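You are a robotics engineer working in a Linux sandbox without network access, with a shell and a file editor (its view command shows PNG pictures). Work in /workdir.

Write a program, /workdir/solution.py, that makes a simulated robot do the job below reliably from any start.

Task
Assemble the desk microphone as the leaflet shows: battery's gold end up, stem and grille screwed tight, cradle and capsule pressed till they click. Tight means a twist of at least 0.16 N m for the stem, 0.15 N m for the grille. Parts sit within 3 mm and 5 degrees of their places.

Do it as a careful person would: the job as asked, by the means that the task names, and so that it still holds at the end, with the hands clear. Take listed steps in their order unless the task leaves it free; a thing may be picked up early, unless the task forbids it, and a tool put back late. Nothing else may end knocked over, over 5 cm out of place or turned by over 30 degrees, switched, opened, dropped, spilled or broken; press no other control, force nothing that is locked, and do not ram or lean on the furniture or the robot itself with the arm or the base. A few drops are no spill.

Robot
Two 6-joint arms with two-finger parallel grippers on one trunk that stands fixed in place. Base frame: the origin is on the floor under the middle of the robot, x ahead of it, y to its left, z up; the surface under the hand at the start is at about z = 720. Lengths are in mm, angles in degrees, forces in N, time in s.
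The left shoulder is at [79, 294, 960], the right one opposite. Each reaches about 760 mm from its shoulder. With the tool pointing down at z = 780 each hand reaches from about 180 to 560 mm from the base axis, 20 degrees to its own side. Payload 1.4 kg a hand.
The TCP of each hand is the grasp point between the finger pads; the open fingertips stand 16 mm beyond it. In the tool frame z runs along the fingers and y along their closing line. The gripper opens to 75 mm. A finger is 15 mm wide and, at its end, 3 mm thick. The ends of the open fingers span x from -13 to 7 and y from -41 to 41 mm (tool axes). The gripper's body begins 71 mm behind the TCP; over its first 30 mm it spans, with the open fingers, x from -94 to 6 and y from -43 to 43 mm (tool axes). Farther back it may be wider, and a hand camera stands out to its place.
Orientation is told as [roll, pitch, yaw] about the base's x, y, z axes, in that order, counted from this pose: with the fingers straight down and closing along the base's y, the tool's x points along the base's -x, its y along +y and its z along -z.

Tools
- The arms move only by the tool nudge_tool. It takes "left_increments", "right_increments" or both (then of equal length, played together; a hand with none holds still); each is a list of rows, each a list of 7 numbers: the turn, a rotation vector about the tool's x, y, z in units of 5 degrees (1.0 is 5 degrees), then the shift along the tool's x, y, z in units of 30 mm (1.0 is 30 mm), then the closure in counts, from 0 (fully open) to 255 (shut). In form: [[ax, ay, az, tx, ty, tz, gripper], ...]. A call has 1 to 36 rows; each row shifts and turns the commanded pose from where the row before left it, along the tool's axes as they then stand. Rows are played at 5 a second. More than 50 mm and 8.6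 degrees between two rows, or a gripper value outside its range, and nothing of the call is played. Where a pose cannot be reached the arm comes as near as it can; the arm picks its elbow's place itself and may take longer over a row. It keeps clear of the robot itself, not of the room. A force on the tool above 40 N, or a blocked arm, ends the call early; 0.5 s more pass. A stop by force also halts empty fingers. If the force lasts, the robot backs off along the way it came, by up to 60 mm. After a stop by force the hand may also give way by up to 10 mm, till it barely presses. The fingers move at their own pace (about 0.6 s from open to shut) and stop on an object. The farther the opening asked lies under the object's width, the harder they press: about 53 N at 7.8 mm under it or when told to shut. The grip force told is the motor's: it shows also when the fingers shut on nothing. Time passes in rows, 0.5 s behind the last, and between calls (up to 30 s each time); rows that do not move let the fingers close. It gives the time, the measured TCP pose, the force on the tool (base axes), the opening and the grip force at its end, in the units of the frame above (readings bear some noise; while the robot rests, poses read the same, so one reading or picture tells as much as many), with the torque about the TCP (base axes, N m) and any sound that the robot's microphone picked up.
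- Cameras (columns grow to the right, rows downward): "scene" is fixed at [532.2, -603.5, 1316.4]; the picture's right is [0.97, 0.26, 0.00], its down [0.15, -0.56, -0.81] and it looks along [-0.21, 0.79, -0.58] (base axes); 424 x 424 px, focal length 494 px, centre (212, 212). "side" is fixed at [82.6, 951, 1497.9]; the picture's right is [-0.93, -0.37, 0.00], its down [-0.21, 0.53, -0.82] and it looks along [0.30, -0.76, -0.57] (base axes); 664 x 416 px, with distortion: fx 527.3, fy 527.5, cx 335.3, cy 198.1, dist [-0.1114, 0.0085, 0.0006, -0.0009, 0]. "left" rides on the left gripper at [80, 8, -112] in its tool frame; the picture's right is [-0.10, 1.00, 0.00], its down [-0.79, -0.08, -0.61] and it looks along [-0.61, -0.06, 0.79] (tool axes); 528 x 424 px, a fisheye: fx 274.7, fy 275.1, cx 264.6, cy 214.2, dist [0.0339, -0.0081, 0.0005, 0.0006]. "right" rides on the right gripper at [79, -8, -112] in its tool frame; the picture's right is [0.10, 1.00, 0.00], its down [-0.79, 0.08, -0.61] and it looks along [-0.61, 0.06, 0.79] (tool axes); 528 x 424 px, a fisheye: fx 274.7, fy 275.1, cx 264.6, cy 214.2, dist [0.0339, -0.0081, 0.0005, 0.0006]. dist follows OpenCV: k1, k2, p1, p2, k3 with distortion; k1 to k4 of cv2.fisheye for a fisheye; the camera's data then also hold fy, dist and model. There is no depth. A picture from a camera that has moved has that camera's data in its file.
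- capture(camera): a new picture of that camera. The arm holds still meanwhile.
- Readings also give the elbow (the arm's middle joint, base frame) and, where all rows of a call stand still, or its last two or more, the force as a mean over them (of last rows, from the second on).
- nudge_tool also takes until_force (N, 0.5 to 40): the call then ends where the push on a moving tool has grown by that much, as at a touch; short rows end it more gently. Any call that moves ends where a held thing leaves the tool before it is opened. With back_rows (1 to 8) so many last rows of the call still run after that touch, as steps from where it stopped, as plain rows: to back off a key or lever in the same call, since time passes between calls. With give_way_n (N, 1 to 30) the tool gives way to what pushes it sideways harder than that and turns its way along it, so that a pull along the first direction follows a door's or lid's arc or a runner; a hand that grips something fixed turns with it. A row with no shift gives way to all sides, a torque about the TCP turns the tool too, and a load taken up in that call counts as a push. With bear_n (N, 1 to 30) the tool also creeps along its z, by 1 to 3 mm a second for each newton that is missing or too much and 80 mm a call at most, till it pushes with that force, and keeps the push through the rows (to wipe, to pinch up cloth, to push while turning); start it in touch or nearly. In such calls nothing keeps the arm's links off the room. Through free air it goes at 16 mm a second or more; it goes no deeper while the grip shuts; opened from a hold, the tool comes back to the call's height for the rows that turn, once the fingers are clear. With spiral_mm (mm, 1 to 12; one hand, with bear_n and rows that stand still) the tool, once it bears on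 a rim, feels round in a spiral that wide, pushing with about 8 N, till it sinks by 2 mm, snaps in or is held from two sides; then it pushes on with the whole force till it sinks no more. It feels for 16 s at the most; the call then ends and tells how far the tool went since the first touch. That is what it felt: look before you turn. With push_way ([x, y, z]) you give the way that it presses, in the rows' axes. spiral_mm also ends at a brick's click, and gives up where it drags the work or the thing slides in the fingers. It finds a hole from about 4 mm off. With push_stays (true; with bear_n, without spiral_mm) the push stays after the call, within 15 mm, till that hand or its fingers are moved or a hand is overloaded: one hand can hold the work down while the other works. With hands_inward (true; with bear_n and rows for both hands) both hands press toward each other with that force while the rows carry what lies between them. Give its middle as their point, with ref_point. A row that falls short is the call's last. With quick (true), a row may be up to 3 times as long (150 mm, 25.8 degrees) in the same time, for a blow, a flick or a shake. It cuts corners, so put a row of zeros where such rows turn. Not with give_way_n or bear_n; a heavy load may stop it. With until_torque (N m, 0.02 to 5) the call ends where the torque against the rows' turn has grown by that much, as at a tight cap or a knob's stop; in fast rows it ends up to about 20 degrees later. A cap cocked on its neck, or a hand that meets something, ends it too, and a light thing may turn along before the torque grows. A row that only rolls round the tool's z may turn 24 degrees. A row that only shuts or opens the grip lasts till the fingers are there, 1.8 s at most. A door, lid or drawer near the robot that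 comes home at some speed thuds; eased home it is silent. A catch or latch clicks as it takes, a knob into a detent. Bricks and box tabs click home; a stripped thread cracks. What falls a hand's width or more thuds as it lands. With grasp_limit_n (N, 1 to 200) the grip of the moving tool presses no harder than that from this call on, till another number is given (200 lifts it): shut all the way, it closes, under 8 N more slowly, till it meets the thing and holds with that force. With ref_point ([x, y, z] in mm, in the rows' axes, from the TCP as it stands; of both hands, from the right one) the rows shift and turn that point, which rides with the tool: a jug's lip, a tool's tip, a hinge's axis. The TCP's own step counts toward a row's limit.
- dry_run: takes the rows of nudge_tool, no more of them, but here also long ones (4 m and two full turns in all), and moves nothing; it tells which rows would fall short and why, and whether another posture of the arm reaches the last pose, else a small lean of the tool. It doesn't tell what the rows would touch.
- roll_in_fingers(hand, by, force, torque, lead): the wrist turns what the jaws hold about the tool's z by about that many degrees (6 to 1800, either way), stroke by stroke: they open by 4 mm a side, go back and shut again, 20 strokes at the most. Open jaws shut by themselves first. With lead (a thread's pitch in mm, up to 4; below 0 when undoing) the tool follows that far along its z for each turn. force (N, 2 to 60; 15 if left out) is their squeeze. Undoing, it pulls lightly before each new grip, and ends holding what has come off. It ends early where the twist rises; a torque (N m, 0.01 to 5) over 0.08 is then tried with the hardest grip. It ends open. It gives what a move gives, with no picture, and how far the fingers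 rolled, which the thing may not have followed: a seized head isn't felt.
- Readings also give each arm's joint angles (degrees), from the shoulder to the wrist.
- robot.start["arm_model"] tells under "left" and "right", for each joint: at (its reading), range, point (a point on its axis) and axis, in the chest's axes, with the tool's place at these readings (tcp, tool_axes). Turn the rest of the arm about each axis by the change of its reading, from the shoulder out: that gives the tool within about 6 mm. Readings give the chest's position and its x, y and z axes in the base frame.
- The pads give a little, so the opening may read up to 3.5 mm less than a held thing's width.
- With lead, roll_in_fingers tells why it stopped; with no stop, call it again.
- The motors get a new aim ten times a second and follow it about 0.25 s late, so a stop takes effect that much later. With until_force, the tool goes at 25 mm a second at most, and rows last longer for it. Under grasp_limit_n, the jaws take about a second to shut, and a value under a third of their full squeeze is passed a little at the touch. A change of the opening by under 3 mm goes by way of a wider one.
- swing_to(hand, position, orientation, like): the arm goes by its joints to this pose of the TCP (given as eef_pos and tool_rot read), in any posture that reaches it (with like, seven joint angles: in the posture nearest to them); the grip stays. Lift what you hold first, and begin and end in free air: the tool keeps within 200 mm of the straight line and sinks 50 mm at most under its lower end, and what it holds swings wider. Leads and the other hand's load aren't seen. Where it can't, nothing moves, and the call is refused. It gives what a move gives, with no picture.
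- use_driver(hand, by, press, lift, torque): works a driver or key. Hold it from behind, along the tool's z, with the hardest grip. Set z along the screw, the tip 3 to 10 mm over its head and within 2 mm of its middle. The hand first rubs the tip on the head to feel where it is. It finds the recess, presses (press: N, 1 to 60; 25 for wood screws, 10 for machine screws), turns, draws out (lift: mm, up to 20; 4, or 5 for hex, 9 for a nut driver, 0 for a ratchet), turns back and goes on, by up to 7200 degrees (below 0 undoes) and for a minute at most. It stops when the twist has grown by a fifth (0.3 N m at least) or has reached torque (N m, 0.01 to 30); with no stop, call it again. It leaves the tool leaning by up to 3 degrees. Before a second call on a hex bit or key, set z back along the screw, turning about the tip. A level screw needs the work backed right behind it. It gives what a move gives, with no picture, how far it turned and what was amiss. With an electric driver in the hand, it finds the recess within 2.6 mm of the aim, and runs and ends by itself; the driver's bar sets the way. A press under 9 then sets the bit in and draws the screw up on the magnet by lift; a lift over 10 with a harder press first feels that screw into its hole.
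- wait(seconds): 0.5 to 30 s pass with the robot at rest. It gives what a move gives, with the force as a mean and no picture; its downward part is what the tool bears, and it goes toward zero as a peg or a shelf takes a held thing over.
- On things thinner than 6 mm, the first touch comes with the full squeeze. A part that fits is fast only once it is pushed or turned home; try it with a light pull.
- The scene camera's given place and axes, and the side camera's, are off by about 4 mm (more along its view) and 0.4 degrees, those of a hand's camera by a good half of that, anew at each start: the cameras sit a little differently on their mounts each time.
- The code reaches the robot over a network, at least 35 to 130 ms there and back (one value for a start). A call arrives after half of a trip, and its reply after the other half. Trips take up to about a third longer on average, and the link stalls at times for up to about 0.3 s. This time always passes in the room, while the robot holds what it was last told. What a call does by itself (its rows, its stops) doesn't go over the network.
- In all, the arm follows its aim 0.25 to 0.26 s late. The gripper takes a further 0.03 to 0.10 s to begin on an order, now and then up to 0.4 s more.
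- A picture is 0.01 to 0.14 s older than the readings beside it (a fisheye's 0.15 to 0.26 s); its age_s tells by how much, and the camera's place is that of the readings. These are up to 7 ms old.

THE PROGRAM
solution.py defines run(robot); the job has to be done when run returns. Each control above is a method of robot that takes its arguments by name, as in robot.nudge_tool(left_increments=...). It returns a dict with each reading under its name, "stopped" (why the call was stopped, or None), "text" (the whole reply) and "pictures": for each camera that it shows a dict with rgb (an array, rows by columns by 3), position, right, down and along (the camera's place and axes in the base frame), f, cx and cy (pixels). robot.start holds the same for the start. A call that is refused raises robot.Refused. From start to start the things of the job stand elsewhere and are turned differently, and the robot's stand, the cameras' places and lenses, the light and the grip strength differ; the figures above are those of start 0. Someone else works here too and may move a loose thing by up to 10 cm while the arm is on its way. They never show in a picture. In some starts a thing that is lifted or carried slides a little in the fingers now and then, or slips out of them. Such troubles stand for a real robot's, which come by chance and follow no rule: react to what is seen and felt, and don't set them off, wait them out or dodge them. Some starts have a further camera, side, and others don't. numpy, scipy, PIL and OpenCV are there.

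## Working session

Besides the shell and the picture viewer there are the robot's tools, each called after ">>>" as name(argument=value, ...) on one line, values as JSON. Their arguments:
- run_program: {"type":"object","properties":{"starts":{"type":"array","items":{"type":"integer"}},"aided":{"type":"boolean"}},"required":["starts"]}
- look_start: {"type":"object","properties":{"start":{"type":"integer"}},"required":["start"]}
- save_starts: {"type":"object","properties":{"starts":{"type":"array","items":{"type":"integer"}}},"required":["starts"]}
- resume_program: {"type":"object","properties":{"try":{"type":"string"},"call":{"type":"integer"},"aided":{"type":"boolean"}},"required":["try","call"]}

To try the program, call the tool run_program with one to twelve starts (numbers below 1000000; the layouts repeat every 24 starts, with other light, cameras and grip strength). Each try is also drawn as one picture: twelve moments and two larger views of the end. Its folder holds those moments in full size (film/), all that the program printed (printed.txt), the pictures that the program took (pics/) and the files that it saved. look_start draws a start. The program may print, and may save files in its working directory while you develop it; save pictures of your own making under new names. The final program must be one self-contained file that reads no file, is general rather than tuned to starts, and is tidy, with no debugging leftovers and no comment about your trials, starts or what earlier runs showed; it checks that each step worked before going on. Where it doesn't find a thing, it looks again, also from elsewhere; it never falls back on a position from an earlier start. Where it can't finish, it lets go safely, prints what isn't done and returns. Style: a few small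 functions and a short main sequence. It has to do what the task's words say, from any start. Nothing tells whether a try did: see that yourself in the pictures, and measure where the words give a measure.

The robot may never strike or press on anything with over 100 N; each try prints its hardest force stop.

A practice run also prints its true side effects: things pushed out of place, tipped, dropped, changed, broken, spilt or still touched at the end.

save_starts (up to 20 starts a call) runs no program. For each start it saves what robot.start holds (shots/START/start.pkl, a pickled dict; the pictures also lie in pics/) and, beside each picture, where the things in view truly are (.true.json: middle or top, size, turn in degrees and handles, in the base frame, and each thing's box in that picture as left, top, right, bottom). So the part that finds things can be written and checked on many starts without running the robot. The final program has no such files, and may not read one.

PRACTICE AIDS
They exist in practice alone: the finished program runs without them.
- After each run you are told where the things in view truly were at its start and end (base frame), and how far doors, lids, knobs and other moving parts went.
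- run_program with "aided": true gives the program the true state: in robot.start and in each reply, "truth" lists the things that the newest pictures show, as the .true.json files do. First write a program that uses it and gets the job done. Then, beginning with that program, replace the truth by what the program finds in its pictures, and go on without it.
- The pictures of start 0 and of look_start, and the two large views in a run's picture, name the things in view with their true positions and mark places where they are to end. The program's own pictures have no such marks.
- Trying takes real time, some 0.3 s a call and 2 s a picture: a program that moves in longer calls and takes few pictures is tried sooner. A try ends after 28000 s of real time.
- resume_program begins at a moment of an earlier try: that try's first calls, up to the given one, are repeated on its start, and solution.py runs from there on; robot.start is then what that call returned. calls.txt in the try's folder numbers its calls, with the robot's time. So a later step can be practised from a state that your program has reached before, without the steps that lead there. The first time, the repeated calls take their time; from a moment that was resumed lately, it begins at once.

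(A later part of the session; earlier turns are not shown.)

View /workdir/view/a.png

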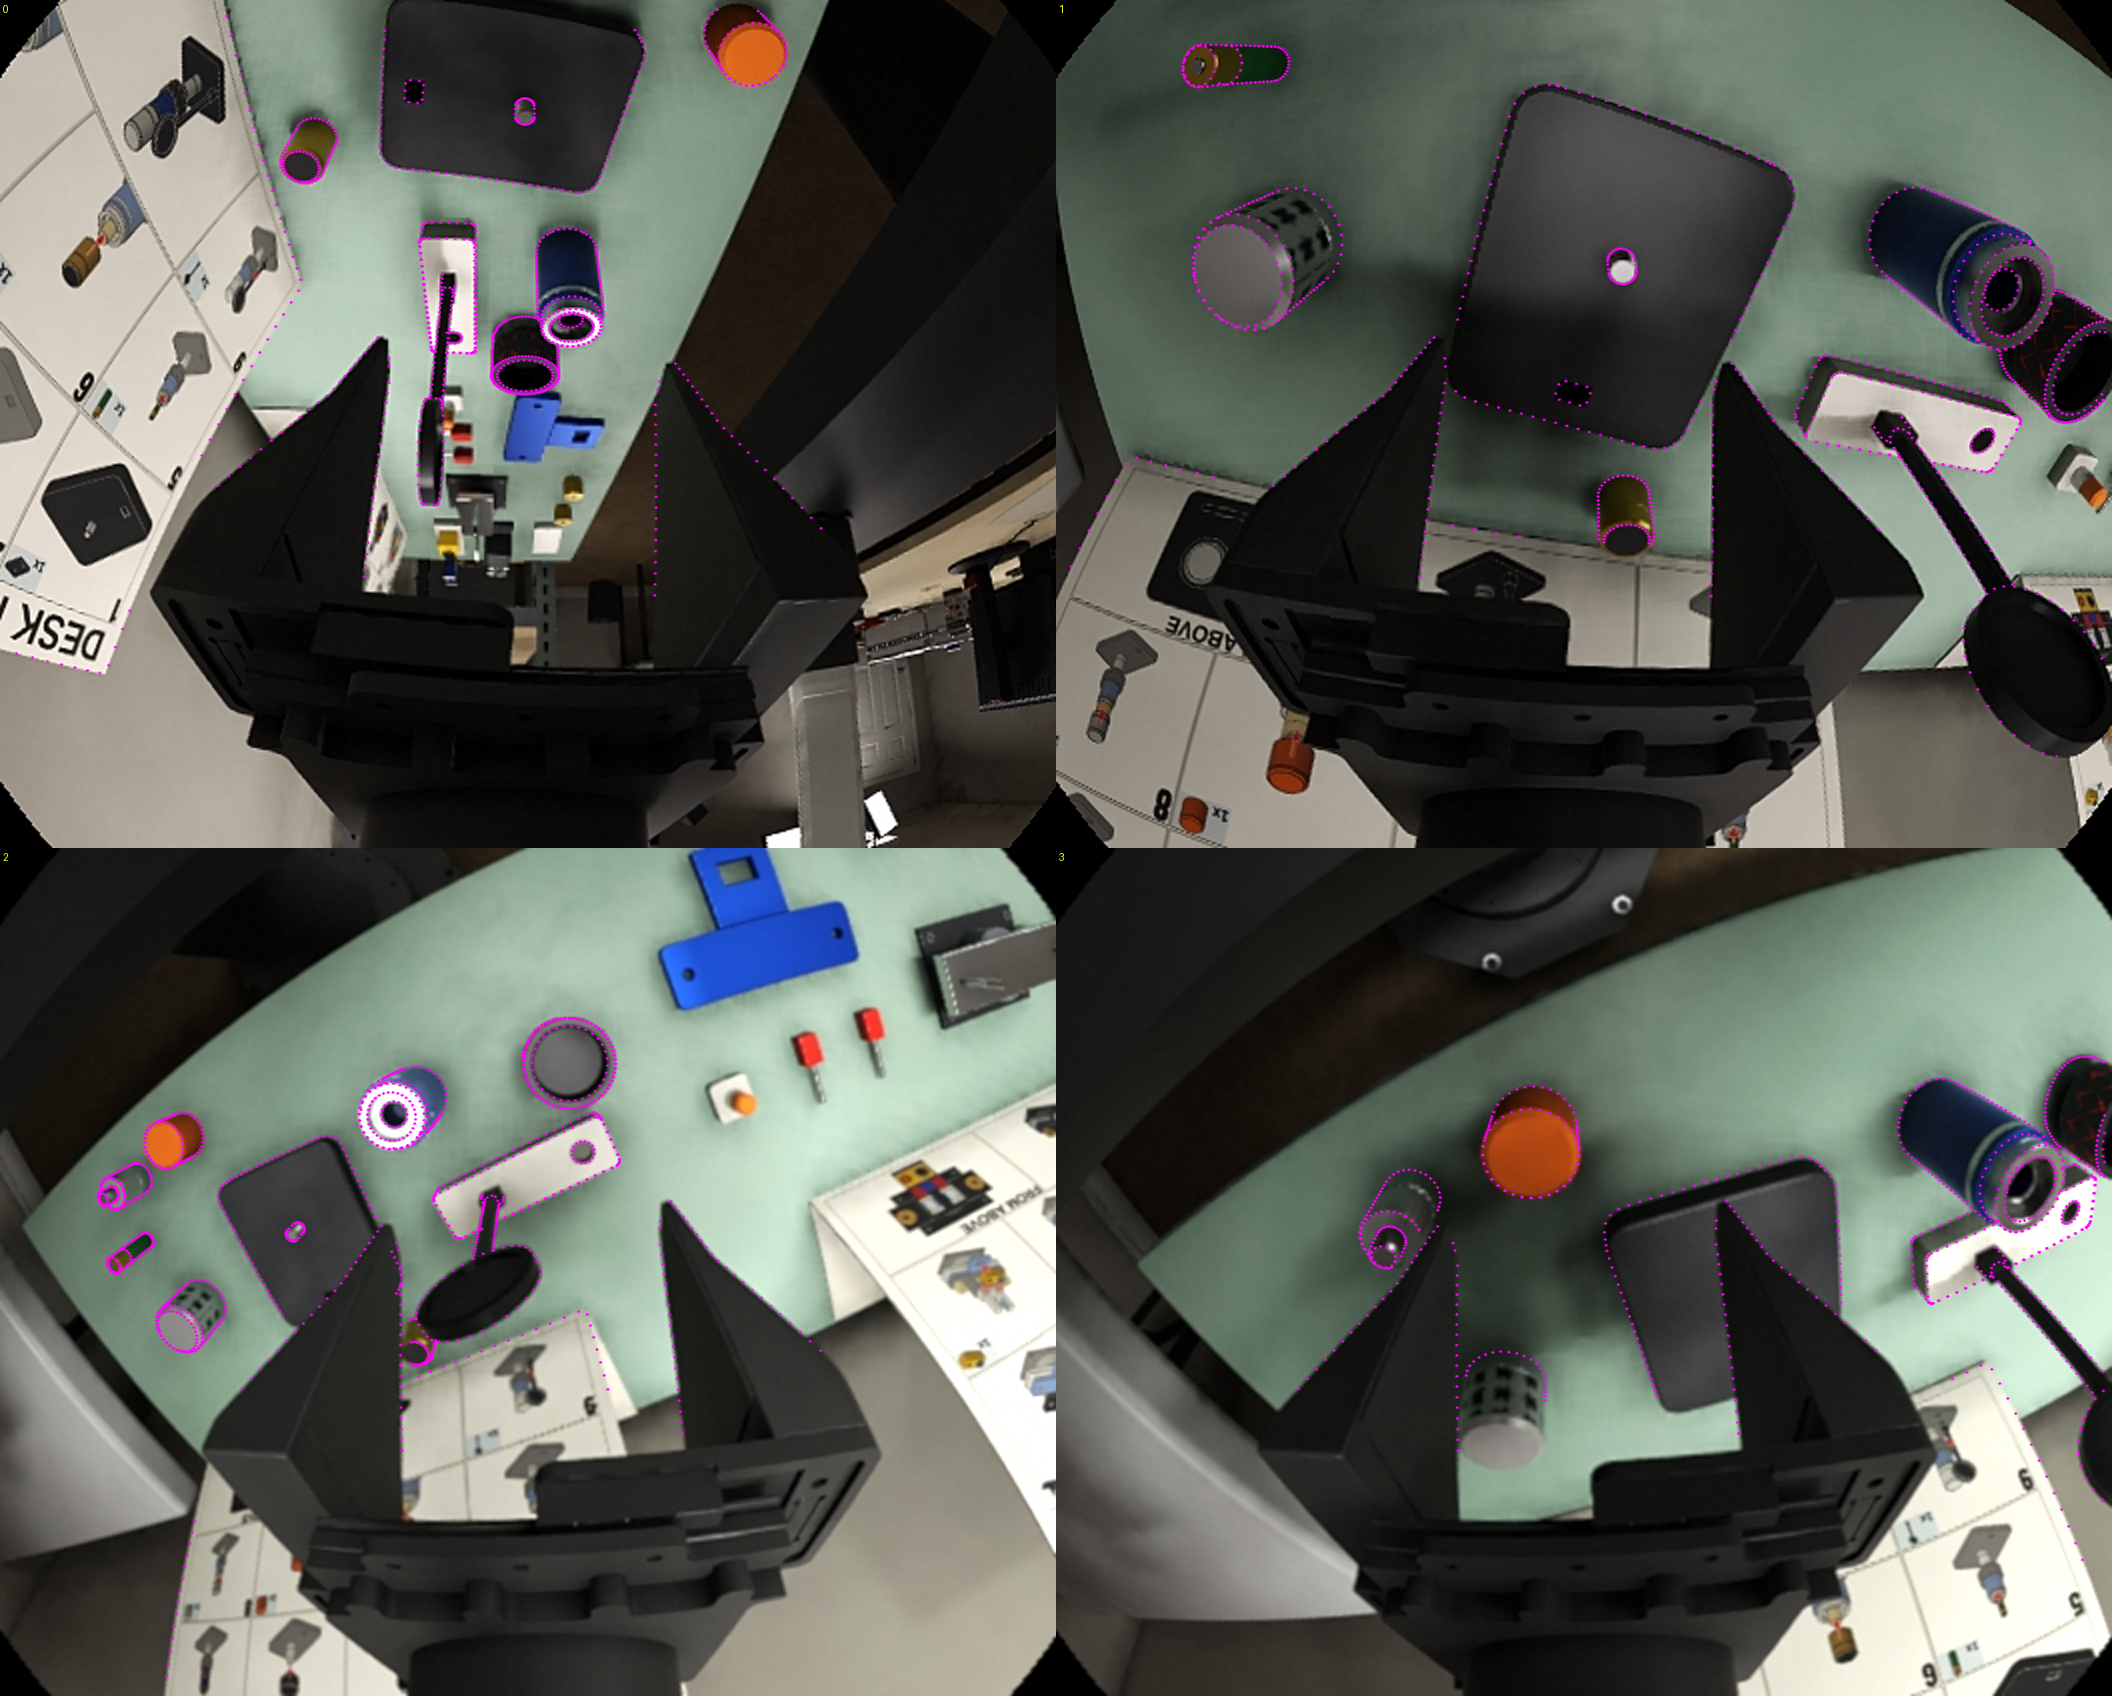

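```bash
cd /workdir; ls; ls src tools runs; wc -l src/*.py tools/*.py; cat src/a_geom.py
```

```text
pics
runs
shots
solution.py
src
start0
tools
view
runs:
002_start1
004_start7
005_start18
005_start23
005_start4

src:
a_geom.py
b_vision.py
c_arm.py

tools:
__pycache__
ba.py
build.sh
dev.py
kin.py
ld.py
mic.py
mont.py
replay.py
summ.py
t1.py
t10.py
t2.py
t3.py
t4.py
t5.py
t6.py
t7.py
t8.py
t9.py
vis.py
  197 src/a_geom.py
  201 src/b_vision.py
  101 src/c_arm.py
   75 tools/ba.py
   29 tools/dev.py
   31 tools/kin.py
    4 tools/ld.py
  499 tools/mic.py
   15 tools/mont.py
   35 tools/replay.py
   12 tools/summ.py
   27 tools/t1.py
   47 tools/t10.py
   15 tools/t2.py
   16 tools/t3.py
   32 tools/t4.py
   21 tools/t5.py
   36 tools/t6.py
   16 tools/t7.py
   13 tools/t8.py
   45 tools/t9.py
   94 tools/vis.py
 1561 total
"""Assembles the desk microphone with two light arms and their hand cameras.

Lengths are in mm, angles in degrees, poses are 4x4 matrices in the base frame.
The arms' readings are some degrees off, so every picture is matched against edge models of the
parts, and a Kalman filter estimates the parts' poses and each arm's errors together.
"""
import itertools

import cv2
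import numpy as np
from scipy.spatial import ConvexHull
from scipy.spatial.transform import Rotation

TABLE_Z = 720.0
X, Y, Z = np.eye(3)
RANDOM = np.random.default_rng(0)


class Trouble(Exception):
    """A step did not work."""


# ---------------------------------------------------------------------------------- poses

def frame(shift=(0, 0, 0), turn=(0, 0, 0)):
    """Pose(s) from shift(s) and rotation vector(s)."""
    shift, turn = np.broadcast_arrays(np.asarray(shift, float), np.asarray(turn, float))
    pose = np.zeros(shift.shape[:-1] + (4, 4))
    rotation = Rotation.from_rotvec(np.radians(turn).reshape(-1, 3))
    pose[..., :3, :3] = rotation.as_matrix().reshape(shift.shape + (3,))
    pose[..., :3, 3], pose[..., 3, 3] = shift, 1
    return pose


def spin(axis, angle):
    return frame(turn=np.multiply.outer(angle, axis))


def turn_of(pose):
    return Rotation.from_matrix(pose[..., :3, :3]).as_rotvec(degrees=True)


def carry(pose, points):
    """Points (n, 3) given in the frame of pose(s), in the frame that those are given in."""
    return points @ np.swapaxes(pose[..., :3, :3], -1, -2) + pose[..., None, :3, 3]


def inv(pose):
    return np.linalg.inv(pose)


def norm(vectors):
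    return np.linalg.norm(vectors, axis=-1)


def adjoint(pose):
    """Maps a small shift and turn along a pose's own axes to the same about the base's origin."""
    axes = pose[:3, :3]
    lever = np.radians(np.cross(pose[:3, 3], axes.T).T)
    return np.block([[axes, lever], [np.zeros((3, 3)), axes]])


def between(start, end, shares):
    """Poses on the straight way from start to end."""
    shares = np.asarray(shares, float)[:, None]
    poses = start @ frame(turn=shares * turn_of(inv(start) @ end))
    poses[:, :3, 3] += shares * (end[:3, 3] - start[:3, 3])
    return poses


def raised(pose, height):
    return frame(np.multiply.outer(height, Z)) @ pose


# --------------------------------------------------------------------------------- shapes

def ring(radius, z, centre=(0, 0), count=32):
    angles = np.linspace(0, 2 * np.pi, count, endpoint=False)
    return np.c_[radius * np.cos(angles) + centre[0], radius * np.sin(angles) + centre[1],
                 np.full(count, z)]


def lathe(*profile, centre=(0, 0)):
    return np.vstack([ring(radius, z, centre) for radius, z in profile])


def oblong(x0, x1, y0, y1, z, corner=0.0):
    """A level rectangle with rounded corners."""
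    arc = ring(corner, z, count=16) if corner else np.tile([0.0, 0, z], (16, 1))
    centres = [(x1 - corner, y1 - corner), (x0 + corner, y1 - corner),
               (x0 + corner, y0 + corner), (x1 - corner, y0 + corner)]
    return np.array([arc[(4 * k + j) % 16] + [*centres[k], 0] for k in range(4) for j in range(5)])


def box(x0, x1, y0, y1, z0, z1):
    return np.array(list(itertools.product((x0, x1), (y0, y1), (z0, z1))), float)


def along(start, end, spacing):
    """Rows of (point, direction) along a line."""
    length = norm(end - start)
    count = max(1, round(length / spacing))
    return [[*(start + (end - start) * (k + 0.5) / count), *((end - start) / length)]
            for k in range(count) if length > 0.1]


class Shape:
    """Convex solids, and closed lines on them that show as edges."""

    def __init__(self, solids, lines=(), sunk=(), spacing=3.0, outlined=True):
        self.solids = [np.array(solid, float) for solid in solids]
        self.planes, edges = [], []
        for solid in self.solids:
            hull = ConvexHull(solid)
            self.planes.append(np.unique(hull.equations.round(3), axis=0))
            for face, k in itertools.product(range(len(hull.simplices) * outlined), range(3)):
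                other = hull.neighbors[face, k]
                sides = hull.equations[[face, other], :3]
                if other > face and sides[0] @ sides[1] < 0.9999:
                    ends = solid[np.delete(hull.simplices[face], k)]
                    edges += [[*row, *sides.ravel(), 1.5] for row in along(*ends, spacing)]
        for depth, group in ((1.5, lines), (10, sunk)):
            for line in map(np.array, group):
                for ends in zip(line, np.roll(line, -1, axis=0)[:len(line) - (len(line) == 2)]):
                    edges += [[*row, *Z, *-Z, depth] for row in along(*ends, spacing)]
        self.edges = np.array(edges).reshape(-1, 13)
        self.height = max(solid[:, 2].max() for solid in self.solids)

    def edges_from(self, eye):
        """Points, directions and depths below the surface of the lines and the outline."""
        view = eye - self.edges[:, :3]
        one, other = ((view * self.edges[:, k:k + 3]).sum(1) for k in (6, 9))
        edges = self.edges[one * other < 0]
        return edges[:, :3], edges[:, 3:6], edges[:, 12]

    def hides(self, points, eye, depths, grown):
        """Whether the solids, grown by so much, stand between the eye and the points."""
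        view = eye - points
        starts = points + view * (depths / norm(view))[:, None]
        hidden = np.zeros(len(points), bool)
        for planes in self.planes:
            rate = view @ planes[:, :3].T + 1e-9
            crossing = (grown - planes[:, 3] - starts @ planes[:, :3].T) / rate
            enter = np.where(rate < 0, crossing, 0).max(1).clip(0)
            hidden |= enter < np.where(rate > 0, crossing, 1).min(1).clip(None, 1)
        return hidden

    def distance(self, points):
        """A lower bound on the points' distance from the solids."""
        result = np.full(points.shape[:-1], np.inf)
        for solid, planes in zip(self.solids, self.planes):
            gap = norm(np.maximum(0, np.maximum(solid.min(0) - points, points - solid.max(0))))
            near = gap < 40
            faces = (points[near] @ planes[:, :3].T + planes[:, 3]).max(-1)
            gap[near] = np.where(faces > 0, np.maximum(faces, gap[near]), faces)
            result = np.minimum(result, gap)
        return result


def finger(side):
    """A finger in the tool's frame, with its pad in the plane y = 0."""
    tip = [(-8, 0, 15.4), (5.3, 0, 15.4), (5.4, 2.1, 15.4), (-8, 2.1, 15.4)]
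    waist = [(-29, 0, -16.7), (7.6, 0, -16.7), (7.6, 6.1, -16.7), (-29, 6.1, -16.7)]
    root = [(-52, 0, -50), (7.9, 0, -50), (7.9, 19.8, -50), (-52, 19.8, -50)]
    lines = [[(-7.7, 0, 13.9), (-39.4, 0, -32)], [(5.44, 2.2, 14.24), (7.61, 6.12, -16.7)],
             [(7.61, 6.12, -16.7), (7.88, 19.79, -49.9)], [(-5.9, 0.23, 15), (-0.9, 0.35, 15.36)]]
    solids = [tip + waist, waist + root, box(-94, 11, 0, 23, -72, -50)]
    return Shape([np.array(solid) * (1, side, 1) for solid in solids],
                 [np.array(line) * (1, side, 1) for line in lines], outlined=False)


STUD, SOCKET, PLATE = 11.5, -46.5, 17.5       # on the foot: two places along its y, and its top
SHEET = np.array([(-210.4, -60.3, 4.7), (210.4, -60.3, 4.7), (210.4, 17.2, 295), (-210.4, 17.2, 295)])
DISC = [carry(frame((0, 0, 146), (90, 0, 0)), ring(30, z)) for z in (-3.8, 3.8)]
SHAPES = {
    "foot": Shape([np.vstack([oblong(-w, w, -w - 11.6, w + 11.6, z, 12)
                              for w, z in ((51, 0), (52, 1.5), (52, 15.8), (50.5, PLATE))]),
                   lathe((4.8, PLATE), (4.8, 29), (4, 30), centre=(0, STUD))],
                  [oblong(-6.6, 6.6, SOCKET - 4.6, SOCKET + 4.6, PLATE)], spacing=5),
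    "stem": Shape([lathe((13, 0), (13, 35.3), (12.4, 36)), lathe((5.9, 36), (5.9, 46.8), (4.8, 48))],
                  [ring(12.5, 36), ring(4.8, 48, count=12)]),
    "cradle": Shape([lathe((25, 0), (26.7, 5), (26.7, 40.7))], [ring(22.1, 41), ring(26.7, 40.7)]),
    "body": Shape([lathe((20, 0), (20.9, 1.3), (20.9, 59), (19.5, 61)), lathe((18.5, 61), (18.5, 70.9))],
                  [ring(13.65, 70.8), ring(18.4, 70.9)], sunk=[ring(7.5, 64, count=16)]),
    "battery": Shape([lathe((6.9, 0.4), (6.9, 48.7))], [ring(6.75, 48.7, count=16), ring(6.95, 33.6, count=16)]),
    "capsule": Shape([lathe((12.9, 0), (12.9, 30), (11, 32))], [ring(10.5, 32.1)]),
    "sleeve": Shape([lathe((17.4, 0), (17.4, 29.2), (15, 32))], [ring(17.4, 29.2)]),
    "grille": Shape([lathe((22, 0), (22, 43.4), (19, 47))], [ring(19, 47), ring(21.9, 43.4)]),
    "shield": Shape([box(-6, 6, -4, 4, 0, 24), box(-3.3, 3.3, -3.3, 3.3, 24, 117), np.vstack(DISC)],
                    spacing=4),
    "holder": Shape([np.vstack([oblong(-86, 38, -18, 18, z, 4) for z in (0, 16.2)])],
                    [oblong(-86, 38, -18, 18, 16.2, 4), ring(7.5, 16.2, (-66, 0), 16)], spacing=6),
    "leaflet": Shape([np.vstack([SHEET, oblong(-210, 210, -60, 60, 0)])], [SHEET], spacing=12,
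                     outlined=False),
}
FINGERS = {side: finger(side) for side in (-1, 1)}
PALM = Shape([box(-94, 8, -45, 45, -101, -58)], outlined=False)
```

```bash
cd /workdir; cat src/b_vision.py src/c_arm.py
```

```text
# ------------------------------------------------------------------------------- pictures

class Picture:
    """A hand camera's fisheye picture, prepared for finding edges."""

    def __init__(self, data):
        self.data = data
        self.rgb = cv2.GaussianBlur(data["rgb"].astype(np.float32) / 255, (0, 0), 0.6)
        self.size = np.array(self.rgb.shape[1::-1])
        self.slopes = [cv2.Sobel(self.rgb, cv2.CV_32F, *order, ksize=1) / 2 for order in ((1, 0), (0, 1))]
        gain = 1 / (0.25 + cv2.blur(self.rgb.max(2), (9, 9)))
        across = [norm(self.slopes[0] * np.float32(np.cos(a)) + self.slopes[1] * np.float32(np.sin(a))) * gain
                  for a in np.arange(8) * np.pi / 8]
        clear = [np.maximum(across[k] - across[k - 4], 0) for k in range(8)]
        self.edginess = np.array([cv2.GaussianBlur(c / (c + 0.03), (0, 0), 0.7) for c in clear])

    def project(self, points):
        """Pixels of points in the camera's frame."""
        data = self.data
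        radius = norm(points[..., :2]) + 1e-9
        angle = np.arctan2(radius, points[..., 2])
        scale = angle * np.polyval([*data["dist"][::-1], 1], np.minimum(angle, 1.4) ** 2) / radius
        return points[..., :2] * scale[..., None] * (data["f"], data["fy"]) + (data["cx"] - 0.5, data["cy"] - 0.5)

    def shows(self, pixels):
        offset = np.abs(pixels - self.size / 2)
        return (offset < self.size / 2 - 4).all(-1) & (norm(offset) < 0.55 * self.size[0])

    def at(self, layers, layer, pixels):
        column, row = np.moveaxis(np.rint(pixels).clip(0, self.size - 1).astype(int), -1, 0)
        return layers[layer, row, column]

    def edge_score(self, pixels, normals):
        """How clearly the picture has an edge across each normal (0 to 1)."""
        bins = np.rint(np.arctan2(normals[..., 1], normals[..., 0]) * 8 / np.pi).astype(int) % 8
        return self.at(self.edginess, bins, pixels)

    def nearest_edges(self, pixels, normals, reach):
        """How far along each normal the best edge lies, and how much to trust it."""
        steps = np.arange(-reach - 1, reach + 1.1, 0.5)
        probes = (pixels[:, None] + steps[:, None] * normals[:, None]).astype(np.float32)
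        dx, dy = (cv2.remap(slope, probes, None, cv2.INTER_LINEAR) for slope in self.slopes)
        nx, ny = normals.T[..., None, None]
        across, lengthwise = norm(dx * nx + dy * ny), norm(dy * nx - dx * ny)
        mid = across[:, 2:-2]
        peak = (mid >= across[:, 1:-3]) & (mid > across[:, 3:-1]) & (mid > 1.5 * lengthwise[:, 2:-2])
        best = (peak * np.sqrt(mid) * np.exp(-0.5 * (steps[2:-2] / reach) ** 2)).argmax(1) + 2
        before, top, after = (across[np.arange(len(best)), best + k] for k in (-2, 0, 2))
        offsets = steps[best] + (0.5 * (before - after) / (before - 2 * top + after - 1e-9)).clip(-0.5, 0.5)
        return offsets, peak.any(1) * ((top - 0.008) / 0.04).clip(0, 1)


# --------------------------------------------------------------------------------- filter

class Filter:
    """The joint covariance of all that is estimated."""

    def __init__(self):
        self.covariance, self.members = np.zeros((0, 0)), []

    def add(self, member, spread):
        count = len(self.covariance)
        self.covariance = np.pad(self.covariance, (0, len(spread)))
        self.members.append(member)
        index = np.arange(count, count + len(spread))
        self.loosen(index, spread)
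        return index

    def loosen(self, index, spread, forget=False):
        if forget:
            self.covariance[index] = self.covariance[:, index] = 0
        self.covariance[index, index] += np.square(spread)

    def nudge(self, step):
        for member in self.members:
            member.nudge(step[member.index])

    def gain(self, rows):
        spread = self.covariance @ rows.T
        return np.linalg.solve(rows @ spread + np.eye(len(rows)), spread.T).T


class Body:
    """Something rigid whose pose is estimated, on its parent (None: the room)."""

    def __init__(self, name, shape, estimate):
        self.name, self.shape, self.estimate = name, shape, estimate
        self.parent, self.local, self.known, self.missed = None, np.eye(4), False, 0
        self.index = estimate.add(self, np.zeros(6))

    @property
    def pose(self):
        return self.parent.pose @ self.local if self.parent else self.local

    def put(self, parent, local, spread):
        self.parent, self.local, self.known, self.missed = parent, local, True, 0
        self.estimate.loosen(self.index, spread, forget=True)

    def loosen(self, spread):
        self.estimate.loosen(self.index, spread)

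    def nudge(self, step):
        self.local = self.local @ frame(step[:3], step[3:])

    def motion(self):
        """How the body moves with each estimated value."""
        motion = self.parent.motion() if self.parent else np.zeros((6, len(self.estimate.covariance)))
        motion[:, self.index] += adjoint(self.pose)
        return motion


class Sighting:
    """A body's visible edges in one picture."""

    def __init__(self, body, camera, picture, others):
        self.body, self.camera, self.picture = body, camera, picture
        view = inv(camera.pose) @ body.pose
        points, directions, depths = body.shape.edges_from(inv(view)[:3, 3])
        keep = picture.shows(picture.project(carry(view, points)))
        total = len(points)
        for other in others:
            points, directions, depths = points[keep], directions[keep], depths[keep]
            there = inv(other.pose)
            grown = 2.0 if other.name == "hand" and body.name != "hand" else -0.6
            keep = ~other.shape.hides(carry(there @ body.pose, points), (there @ camera.pose)[:3, 3], depths, grown)
        self.points, self.directions = points[keep], directions[keep]
        self.share, self.quality = keep.sum() / max(total, 1), 0.0

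    def linearise(self):
        """Pixels, edge normals, the pixels' change with the body's pose, and that pose's change
        with each estimated value."""
        view, project = inv(self.camera.pose) @ self.body.pose, self.picture.project
        pixels = project(carry(view, self.points))
        ahead = project(carry(view, self.points + 0.1 * self.directions)) - pixels
        normals = ahead[:, ::-1] * (1, -1) / (norm(ahead)[:, None] + 1e-12)
        steps = 0.01 * np.eye(6)
        change = (project(carry(view @ frame(steps[:, :3], steps[:, 3:]), self.points)) - pixels) / 0.01
        motion = adjoint(inv(self.body.pose)) @ (self.body.motion() - self.camera.motion())
        return pixels, normals, change, motion

    def search(self, covariance):
        """The best fitting among the body's likely poses, as a step, and its edge score."""
        pixels, normals, change, motion = self.linearise()
        values, vectors = np.linalg.eigh(motion @ covariance @ motion.T)
        root = vectors * np.sqrt(values.clip(0))
        change = np.tensordot(root.T, change, 1)
        blur = np.sqrt((change ** 2).sum((0, 2)).mean())
        best = np.zeros(6)
        for width, count in ((1.6, int(np.clip(40 * blur ** 2, 100, 5000))), (3 / max(blur, 3), 300), (1 / max(blur, 2), 200)):
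            tries = best + np.vstack([np.zeros(6), RANDOM.normal(0, width, (count, 6))])
            scores = self.picture.edge_score(pixels + np.tensordot(tries, change, 1), normals).mean(1)
            winner = np.argmax(scores - 0.003 * (tries ** 2).sum(1))
            best = tries[winner]
        return root @ best, scores[winner]

    def equations(self, reach, step=np.zeros(6)):
        """Six weighted equations on the estimated values, from the edges near the body's."""
        pixels, normals, change, motion = self.linearise()
        slopes = (change * normals).sum(-1).T
        offsets, trust = self.picture.nearest_edges(pixels + np.tensordot(step, change, 1), normals, reach)
        self.quality = np.mean(trust.clip(0, 0.3) / 0.3 * (abs(offsets) < 0.8))
        weights = trust / (1 + (3 * offsets / reach) ** 2) ** 2
        weights = np.sqrt(weights / (1 + weights.sum() / 30)) / 0.35
        basis, triangle = np.linalg.qr(slopes * weights[:, None])
        return triangle @ motion, basis.T @ (weights * (offsets + slopes @ step))


def absorb(estimate, camera, picture, bodies):
    """Corrects the estimate by a picture. Returns the sightings of what should show in it."""
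    prior, moved, seen, sightings = estimate.covariance.copy(), 0, [], {}
    for body in bodies:
        if not len(body.shape.edges):
            continue
        others = [] if body.name == "hand" else bodies
        sighting = Sighting(body, camera, picture, others)
        if len(sighting.points) < 14:
            continue
        sightings[body] = sighting
        step, sighting.score = sighting.search(estimate.covariance)
        rows, misses = sighting.equations(2, step)
        if sighting.score > 0.2 and sighting.quality > 0.3:
            gain = estimate.gain(rows)
            estimate.nudge(gain @ misses)
            estimate.covariance -= gain @ rows @ estimate.covariance
            moved = moved + gain @ misses
            seen.append(sighting)
    if seen:
        estimate.covariance = prior
        for reach in (2.5, 2, 1.5, 1.5):
            rows, misses = map(np.concatenate, zip(*(sighting.equations(reach) for sighting in seen)))
            gain = estimate.gain(rows)
            step = gain @ (misses + rows @ moved) - moved
            estimate.nudge(step)
            moved = moved + step
        posterior = prior - gain @ rows @ prior
        estimate.covariance = (posterior + posterior.T) / 2
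    for sighting in sightings.values():
        sighting.seen = sighting in seen
    return sightings


# ----------------------------------------------------------------------------------- arms

DOWN = spin(Y, 180)                           # the tool pointing down, closing along y
AXES = np.array([Z, Y, Y, Y, X, Z])
LINKS = np.array([(0, 0, 0), (20, 0, 0), (0, 0, 264), (245, 0, 60), (0, 0, -74), (0, 0, 0)], float)
FLANGE = frame((-44, 0, -166.3)) @ DOWN
LIMITS = np.array([(-140, 140), (-88, 118), (-76, 85), (-178, -2), (-88, 88), (-118, 118)], float)


def joint_frames(joints):
    """The frames of the six joints and the tool, from the arm's mount."""
    frames, pose = [], np.eye(4)
    for link, axis, angle in zip(LINKS, AXES, np.moveaxis(joints, -1, 0)):
        pose = pose @ frame(link, np.multiply.outer(angle, axis))
        frames.append(pose)
    return np.stack(frames + [pose @ FLANGE], axis=-3)


def joints_for(tool):
    """Joint angles for tool pose(s) given from the arm's mount; out of reach, the elbow's is -90."""
    wrist = tool @ inv(FLANGE)
    x, y, z = np.moveaxis(wrist[..., :3, 3], -1, 0)
    swivel = np.degrees(np.arctan2(y, x))
    m = spin(Z, -swivel) @ wrist
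    pitch = np.arctan2(m[..., 0, 2], m[..., 2, 2])
    out = np.hypot(x, y) - LINKS[1, 0] - LINKS[4, 2] * np.sin(pitch)
    up = z - LINKS[4, 2] * np.cos(pitch)
    upper, fore = norm(LINKS[2:4])
    cosine = (out ** 2 + up ** 2 - upper ** 2 - fore ** 2) / (2 * upper * fore)
    bend = np.arccos(cosine.clip(-1, 1))
    shoulder = np.arctan2(out, up) - np.arctan2(fore * np.sin(bend), upper + fore * np.cos(bend))
    elbow = np.where(cosine < 1, bend - np.arctan2(LINKS[3, 0], LINKS[3, 2]), -np.pi / 2)
    angles = [shoulder, elbow, pitch - shoulder - elbow, np.arcsin(-m[..., 1, 2].clip(-1, 1)),
              np.arctan2(m[..., 1, 0], m[..., 1, 1])]
    return np.stack([swivel, *map(np.degrees, angles)], axis=-1)


def sag_levers(joints):
    """The lever (m) of the hand's weight about each joint."""
    frames = joint_frames(joints)
    hand = carry(frames[..., 6, :, :], np.array([(-44.0, 0, -125)]))
    axes = (frames[..., :6, :3, :3] @ AXES[..., None])[..., 0]
    return (np.cross(hand - frames[..., :6, :3, 3], -Z) * axes).sum(-1) / 1000


class Kinematics:
    """An arm's estimated errors: joint offsets, sag, play and the shift of its mount."""

    OFFSETS, SAG, PLAY, SHIFT = slice(0, 6), slice(6, 12), slice(12, 18), slice(18, 21)
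    PLAY_SPREAD = np.array([0.15, 0.05, 0.1, 0.25, 0.25, 0.2])

    def __init__(self, side, estimate, start):
        self.side, self.estimate = side, estimate
        swivel, shoulder = np.array(start["arm_model"][side]["point"][:2]) + start["chest position"]
        self.mount = np.array([*swivel[:2], shoulder[2]])
        self.errors = np.zeros(21)
        self.errors[self.SAG] = 0, 1, 2, 8, 8, 0
        self.index = estimate.add(self, np.r_[1, 1, 1, 3, 2, 2.5, 0, 1, 2, 6, 6, 0, self.PLAY_SPREAD, 10, 6, 6])
        self.take(start)

    def take(self, reading):
        axes = Rotation.from_euler("xyz", reading[f"{self.side}_tool_rot"], degrees=True)
        self.read = frame(reading[f"{self.side}_eef_pos"], axes.as_rotvec(degrees=True)) @ DOWN
        self.joints = joints_for(frame(-self.mount) @ self.read)
        self.levers = sag_levers(self.joints)
        self.nudge(0)

    def bends(self, levers):
        return self.errors[self.OFFSETS] + self.errors[self.SAG] * levers + self.errors[self.PLAY]

    def nudge(self, step):
        self.errors += step
        self.base = frame(self.mount + self.errors[self.SHIFT])
        self.frames = self.base @ joint_frames(self.joints + self.bends(self.levers))
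        self.pose = self.frames[6]

    def motion(self):
        turns = np.array([adjoint(pose)[:, 3:] @ axis for pose, axis in zip(self.frames, AXES)]).T
        motion = np.zeros((6, len(self.estimate.covariance)))
        motion[:, self.index] = np.hstack([turns, turns * self.levers, turns, np.eye(6, 3)])
        return motion

    def forget_play(self):
        self.errors[self.PLAY] = 0
        self.estimate.loosen(self.index[self.PLAY], self.PLAY_SPREAD, forget=True)
        self.nudge(0)

    def joints_at(self, poses):
        """What the joints read when the tool truly is at these poses."""
        joints = joints_for(inv(self.base) @ poses)
        return joints - self.bends(sag_levers(joints))

    def reading_at(self, poses):
        return frame(self.mount) @ joint_frames(self.joints_at(poses))[..., 6, :, :]


def camera_pose(data):
    axes = Rotation.from_matrix(np.array([data["right"], data["down"], data["along"]]).T)
    return frame(data["position"], axes.as_rotvec(degrees=True))
```

```bash
cd /workdir; cat tools/replay.py tools/dev.py tools/build.sh tools/mont.py tools/ld.py tools/summ.py solution.py
```

```text
import sys,time; sys.path.insert(0,'/workdir/tools')
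from mic import *
from ld import load,mont
import pickle
from PIL import Image
np.set_printoptions(precision=2,suppress=True,linewidth=220)
NAMES={'foot':'cast foot','holder':'pop shield','sleeve':'foam sleeve','body':'microphone body','cradle':'shock cradle','grille':'grille','shield':'pop shield','stem':'stem','capsule':'capsule','battery':'battery','leaflet':'leaflet'}
def true_pose(truth,n):
    t=truth[NAMES[n]];return frame([*t['centre'][:2],724 if n=='shield' else 720],[0,0,t['yaw']])
def show(pic,S,s=2):
    im=cv2.resize(pic.data['rgb'],None,fx=s,fy=s,interpolation=cv2.INTER_CUBIC)
    for b,g in S.items():
        for u in g.linearise()[0]: cv2.circle(im,(int((u[0]+.5)*s*16-8),int((u[1]+.5)*s*16-8)),12,(255,0,255) if g.seen else (255,255,0),-1,cv2.LINE_AA,4)
    return Image.fromarray(im)
if __name__=='__main__':
    run=sys.argv[1];D=load(run);st=pickle.load(open(f"shots/{run.split('start')[1]}/start.pkl",'rb'))
    po=pickle.load(open(f'runs/{run}/poses2.pkl','rb'))
    F=Filter();K={};C={};H={}
    for h in('left','right'):
        K[h]=Kinematics(h,F,st);C[h]=Body('camera',None,F);C[h].put(K[h],inv(K[h].read)@camera_pose(st['pictures'][h]),[2.3]*3+[.25]*3)
        H[h]=[Body('hand',s,F) for s in (FINGERS[-1],FINGERS[1],PALM)]
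        for b,y in zip(H[h],(-37.5,37.5,0)): b.put(K[h],frame([0,y,0]),np.zeros(6))
    B=[Body(n,SHAPES[n],F) for n in NAMES]
    for b in B: b.put(None,true_pose(D[0]['truth'],b.name),[1,1,0,0,0,1*(b.name in('foot','holder','shield','leaflet'))])
    ims=[]
    for i,d in enumerate(D):
        h=d['cam']
        if h not in K: continue
        t=time.time();K[h].take(d['r']);K[h].forget_play();pic=Picture(d['pic']);c0=C[h].pose
        S=absorb(F,C[h],pic,H[h]+B);c=C[h].pose
        print(i,h[0],'%.2fs'%(time.time()-t),'jump',(c-c0)[:3,3],'play',K[h].errors[12:18],'vsBA',c[:3,3]-po[i][0] if i in po else '',' '.join(f"{b.name[:4]}:{g.score:.2f}/{g.quality:.2f}{'' if g.seen else '!'}" for b,g in S.items()) if len(sys.argv)>2 else '')
        ims.append(show(pic,S))
    for h in K: print(h,K[h].errors)
    for b in B: print(b.name,(inv(true_pose(D[0]['truth'],b.name))@b.pose)[:2,3],end=' ')
    mont([ims[k] for k in (0,13,22,-1)],'view/a.png',2)
import numpy as np, pickle, os, time
from scipy.spatial.transform import Rotation as Rot
from kin import *
np.set_printoptions(precision=2,suppress=True,linewidth=200)
def pose(r,h): return np.array(r[h+'_eef_pos']),rot(r[h+'_tool_rot'])
def rows(p,R,p2,R2,g,step=40,ang=7):
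    rv=Rot.from_matrix(R.T@R2).as_rotvec(degrees=True)
    n=int(max(1,np.ceil(np.linalg.norm(p2-p)/step),np.ceil(np.linalg.norm(rv)/ang)))
    out=[];Rk=R
    for k in range(n):
        out.append([*(rv/n/5),*(Rk.T@(p2-p)/n/30),g]);Rk=Rk@Rot.from_rotvec(rv/n,degrees=True).as_matrix()
    return [[float(x) for x in r] for r in out]
class D:
    def __init__(s,robot):
        s.robot=robot;s.r=robot.start;s.n=0;s.K={h:Kin(robot.start,h) for h in('left','right')} if 'arm_model' in robot.start else None
        s.truth={}; s.note(robot.start); s.g={'left':0,'right':0}
        os.makedirs('data',exist_ok=True)
    def note(s,r):
        for t in r.get('truth',[]):
            if t['name']=='leaflet' and t['centre'][1]>400: continue
            s.truth[t['name']]=t
    def go(s,h,p,R,**k):
        if np.ndim(R)==1: R=rot(R)
        s.r=s.robot.nudge_tool(**{h+'_increments':rows(*pose(s.r,h),np.array(p,float),R,s.g[h])},**k)
        if s.r['stopped']: print('STOP',s.r['stopped'])
    def cap(s,c,tag=''):
        x=s.robot.capture(camera=c);s.note(x)
        pickle.dump(dict(cam=c,pic=x['pictures'][c],r={k:v for k,v in s.r.items() if k!='pictures'},truth=dict(s.truth),tag=tag),open(f'data/{s.n:03d}.pkl','wb'));s.n+=1
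        return x['pictures'][c]
cd /workdir; cat src/[a-z]_*.py > tools/mic.py
import sys
from PIL import Image, ImageDraw
def mont(files,out,cols,scale=1.0,labels=None):
    ims=[Image.open(f).convert('RGB') if isinstance(f,str) else f for f in files]
    if scale!=1: ims=[i.resize((int(i.width*scale),int(i.height*scale)),Image.LANCZOS) for i in ims]
    w=max(i.width for i in ims);h=max(i.height for i in ims)
    rows=(len(ims)+cols-1)//cols
    M=Image.new('RGB',(w*cols,h*rows))
    for k,i in enumerate(ims):
        M.paste(i,((k%cols)*w,(k//cols)*h))
        t=labels[k] if labels else (files[k][-28:] if isinstance(files[k],str) else str(k))
        ImageDraw.Draw(M).text(((k%cols)*w+3,(k//cols)*h+3),t,fill=(255,255,0))
    M.save(out)
if __name__=='__main__':
    mont(sys.argv[4:],sys.argv[1],int(sys.argv[2]),float(sys.argv[3]))
import pickle,glob,numpy as np,cv2
from PIL import Image
from mont import mont
def load(run): return [pickle.load(open(f,'rb')) for f in sorted(glob.glob(f'/workdir/runs/{run}/data/*.pkl'))]
import pickle,json,glob,sys,numpy as np
from PIL import Image, ImageDraw
names=['cast foot','stem','shock cradle','microphone body','battery','capsule','foam sleeve','grille','pop shield','leaflet']
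for s in range(24):
    d=pickle.load(open(f'shots/{s}/start.pkl','rb'))
    th={}
    for f in glob.glob(f'shots/{s}/pics/*.true.json'):
        for t in json.load(open(f))['things']:
            th.setdefault(t['name'],set()).add((tuple(t['centre']),t['yaw'],t['tilt']))
    print('==',s,list(d['pictures']),'L',d['left_eef_pos'],'R',d['right_eef_pos'],'scene',d['pictures']['scene']['position'],d['pictures']['scene']['rgb'].shape,d['pictures']['scene']['f'])
    for n in names: print('    ',n,th.get(n))
    print('     others',[n for n in th if n not in names])
import sys; sys.path.insert(0,'/workdir/tools')
from dev import *
def run(robot):
    d=D(robot); rng=np.random.default_rng(0)
    park={'left':[250,420,1000],'right':[250,-420,1000]}
    for h in park: d.go(h,park[h],[0,0,0])
    d.cap('scene');d.cap('side')
    f=np.array(d.truth['cast foot']['centre'])
    for h,sg in (('right',-1),('left',1)):
        for k in range(14):
            p=[rng.uniform(270,400),rng.uniform(-60,200)*sg,rng.uniform(935,980)]
            a=np.degrees(np.arctan2(p[1]-300*sg,p[0]-60))
            rpy=[0,rng.uniform(-25,10),a+rng.uniform(-70,70)]
            if d.K[h].ik(np.array(p),rot(rpy))[1]>1: continue
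            d.go(h,p,rpy); robot.wait(seconds=0.5); d.cap(h,'wide')
            if k%4==0: d.cap('scene');d.cap('side')
        for n in ['cast foot','stem','shock cradle','microphone body','battery','capsule','foam sleeve','grille']:
            t=d.truth[n];c=np.array(t['centre']);sh=np.array(d.truth['pop shield']['centre'])
            if np.hypot(c[0]-60,c[1]-300*sg)>475: continue
            a=np.degrees(np.arctan2(c[1]-300*sg,c[0]-60))
            for da in (-40,40):
                R=rot([0,0,a+da]);p=np.array([c[0],c[1],815.])
                if min(np.linalg.norm((p+R[:,0]*u-sh)[:2]) for u in(-90,-45,0,50,100))<95: continue
                if (p-R[:,0]*100)[0]>d.truth['leaflet']['centre'][0]-40: continue
                d.go(h,[*p[:2],940],R);d.go(h,p,R); robot.wait(seconds=0.5); d.cap(h,n)
                d.go(h,[*p[:2],940],R)
        d.go(h,park[h],[0,0,0])
```

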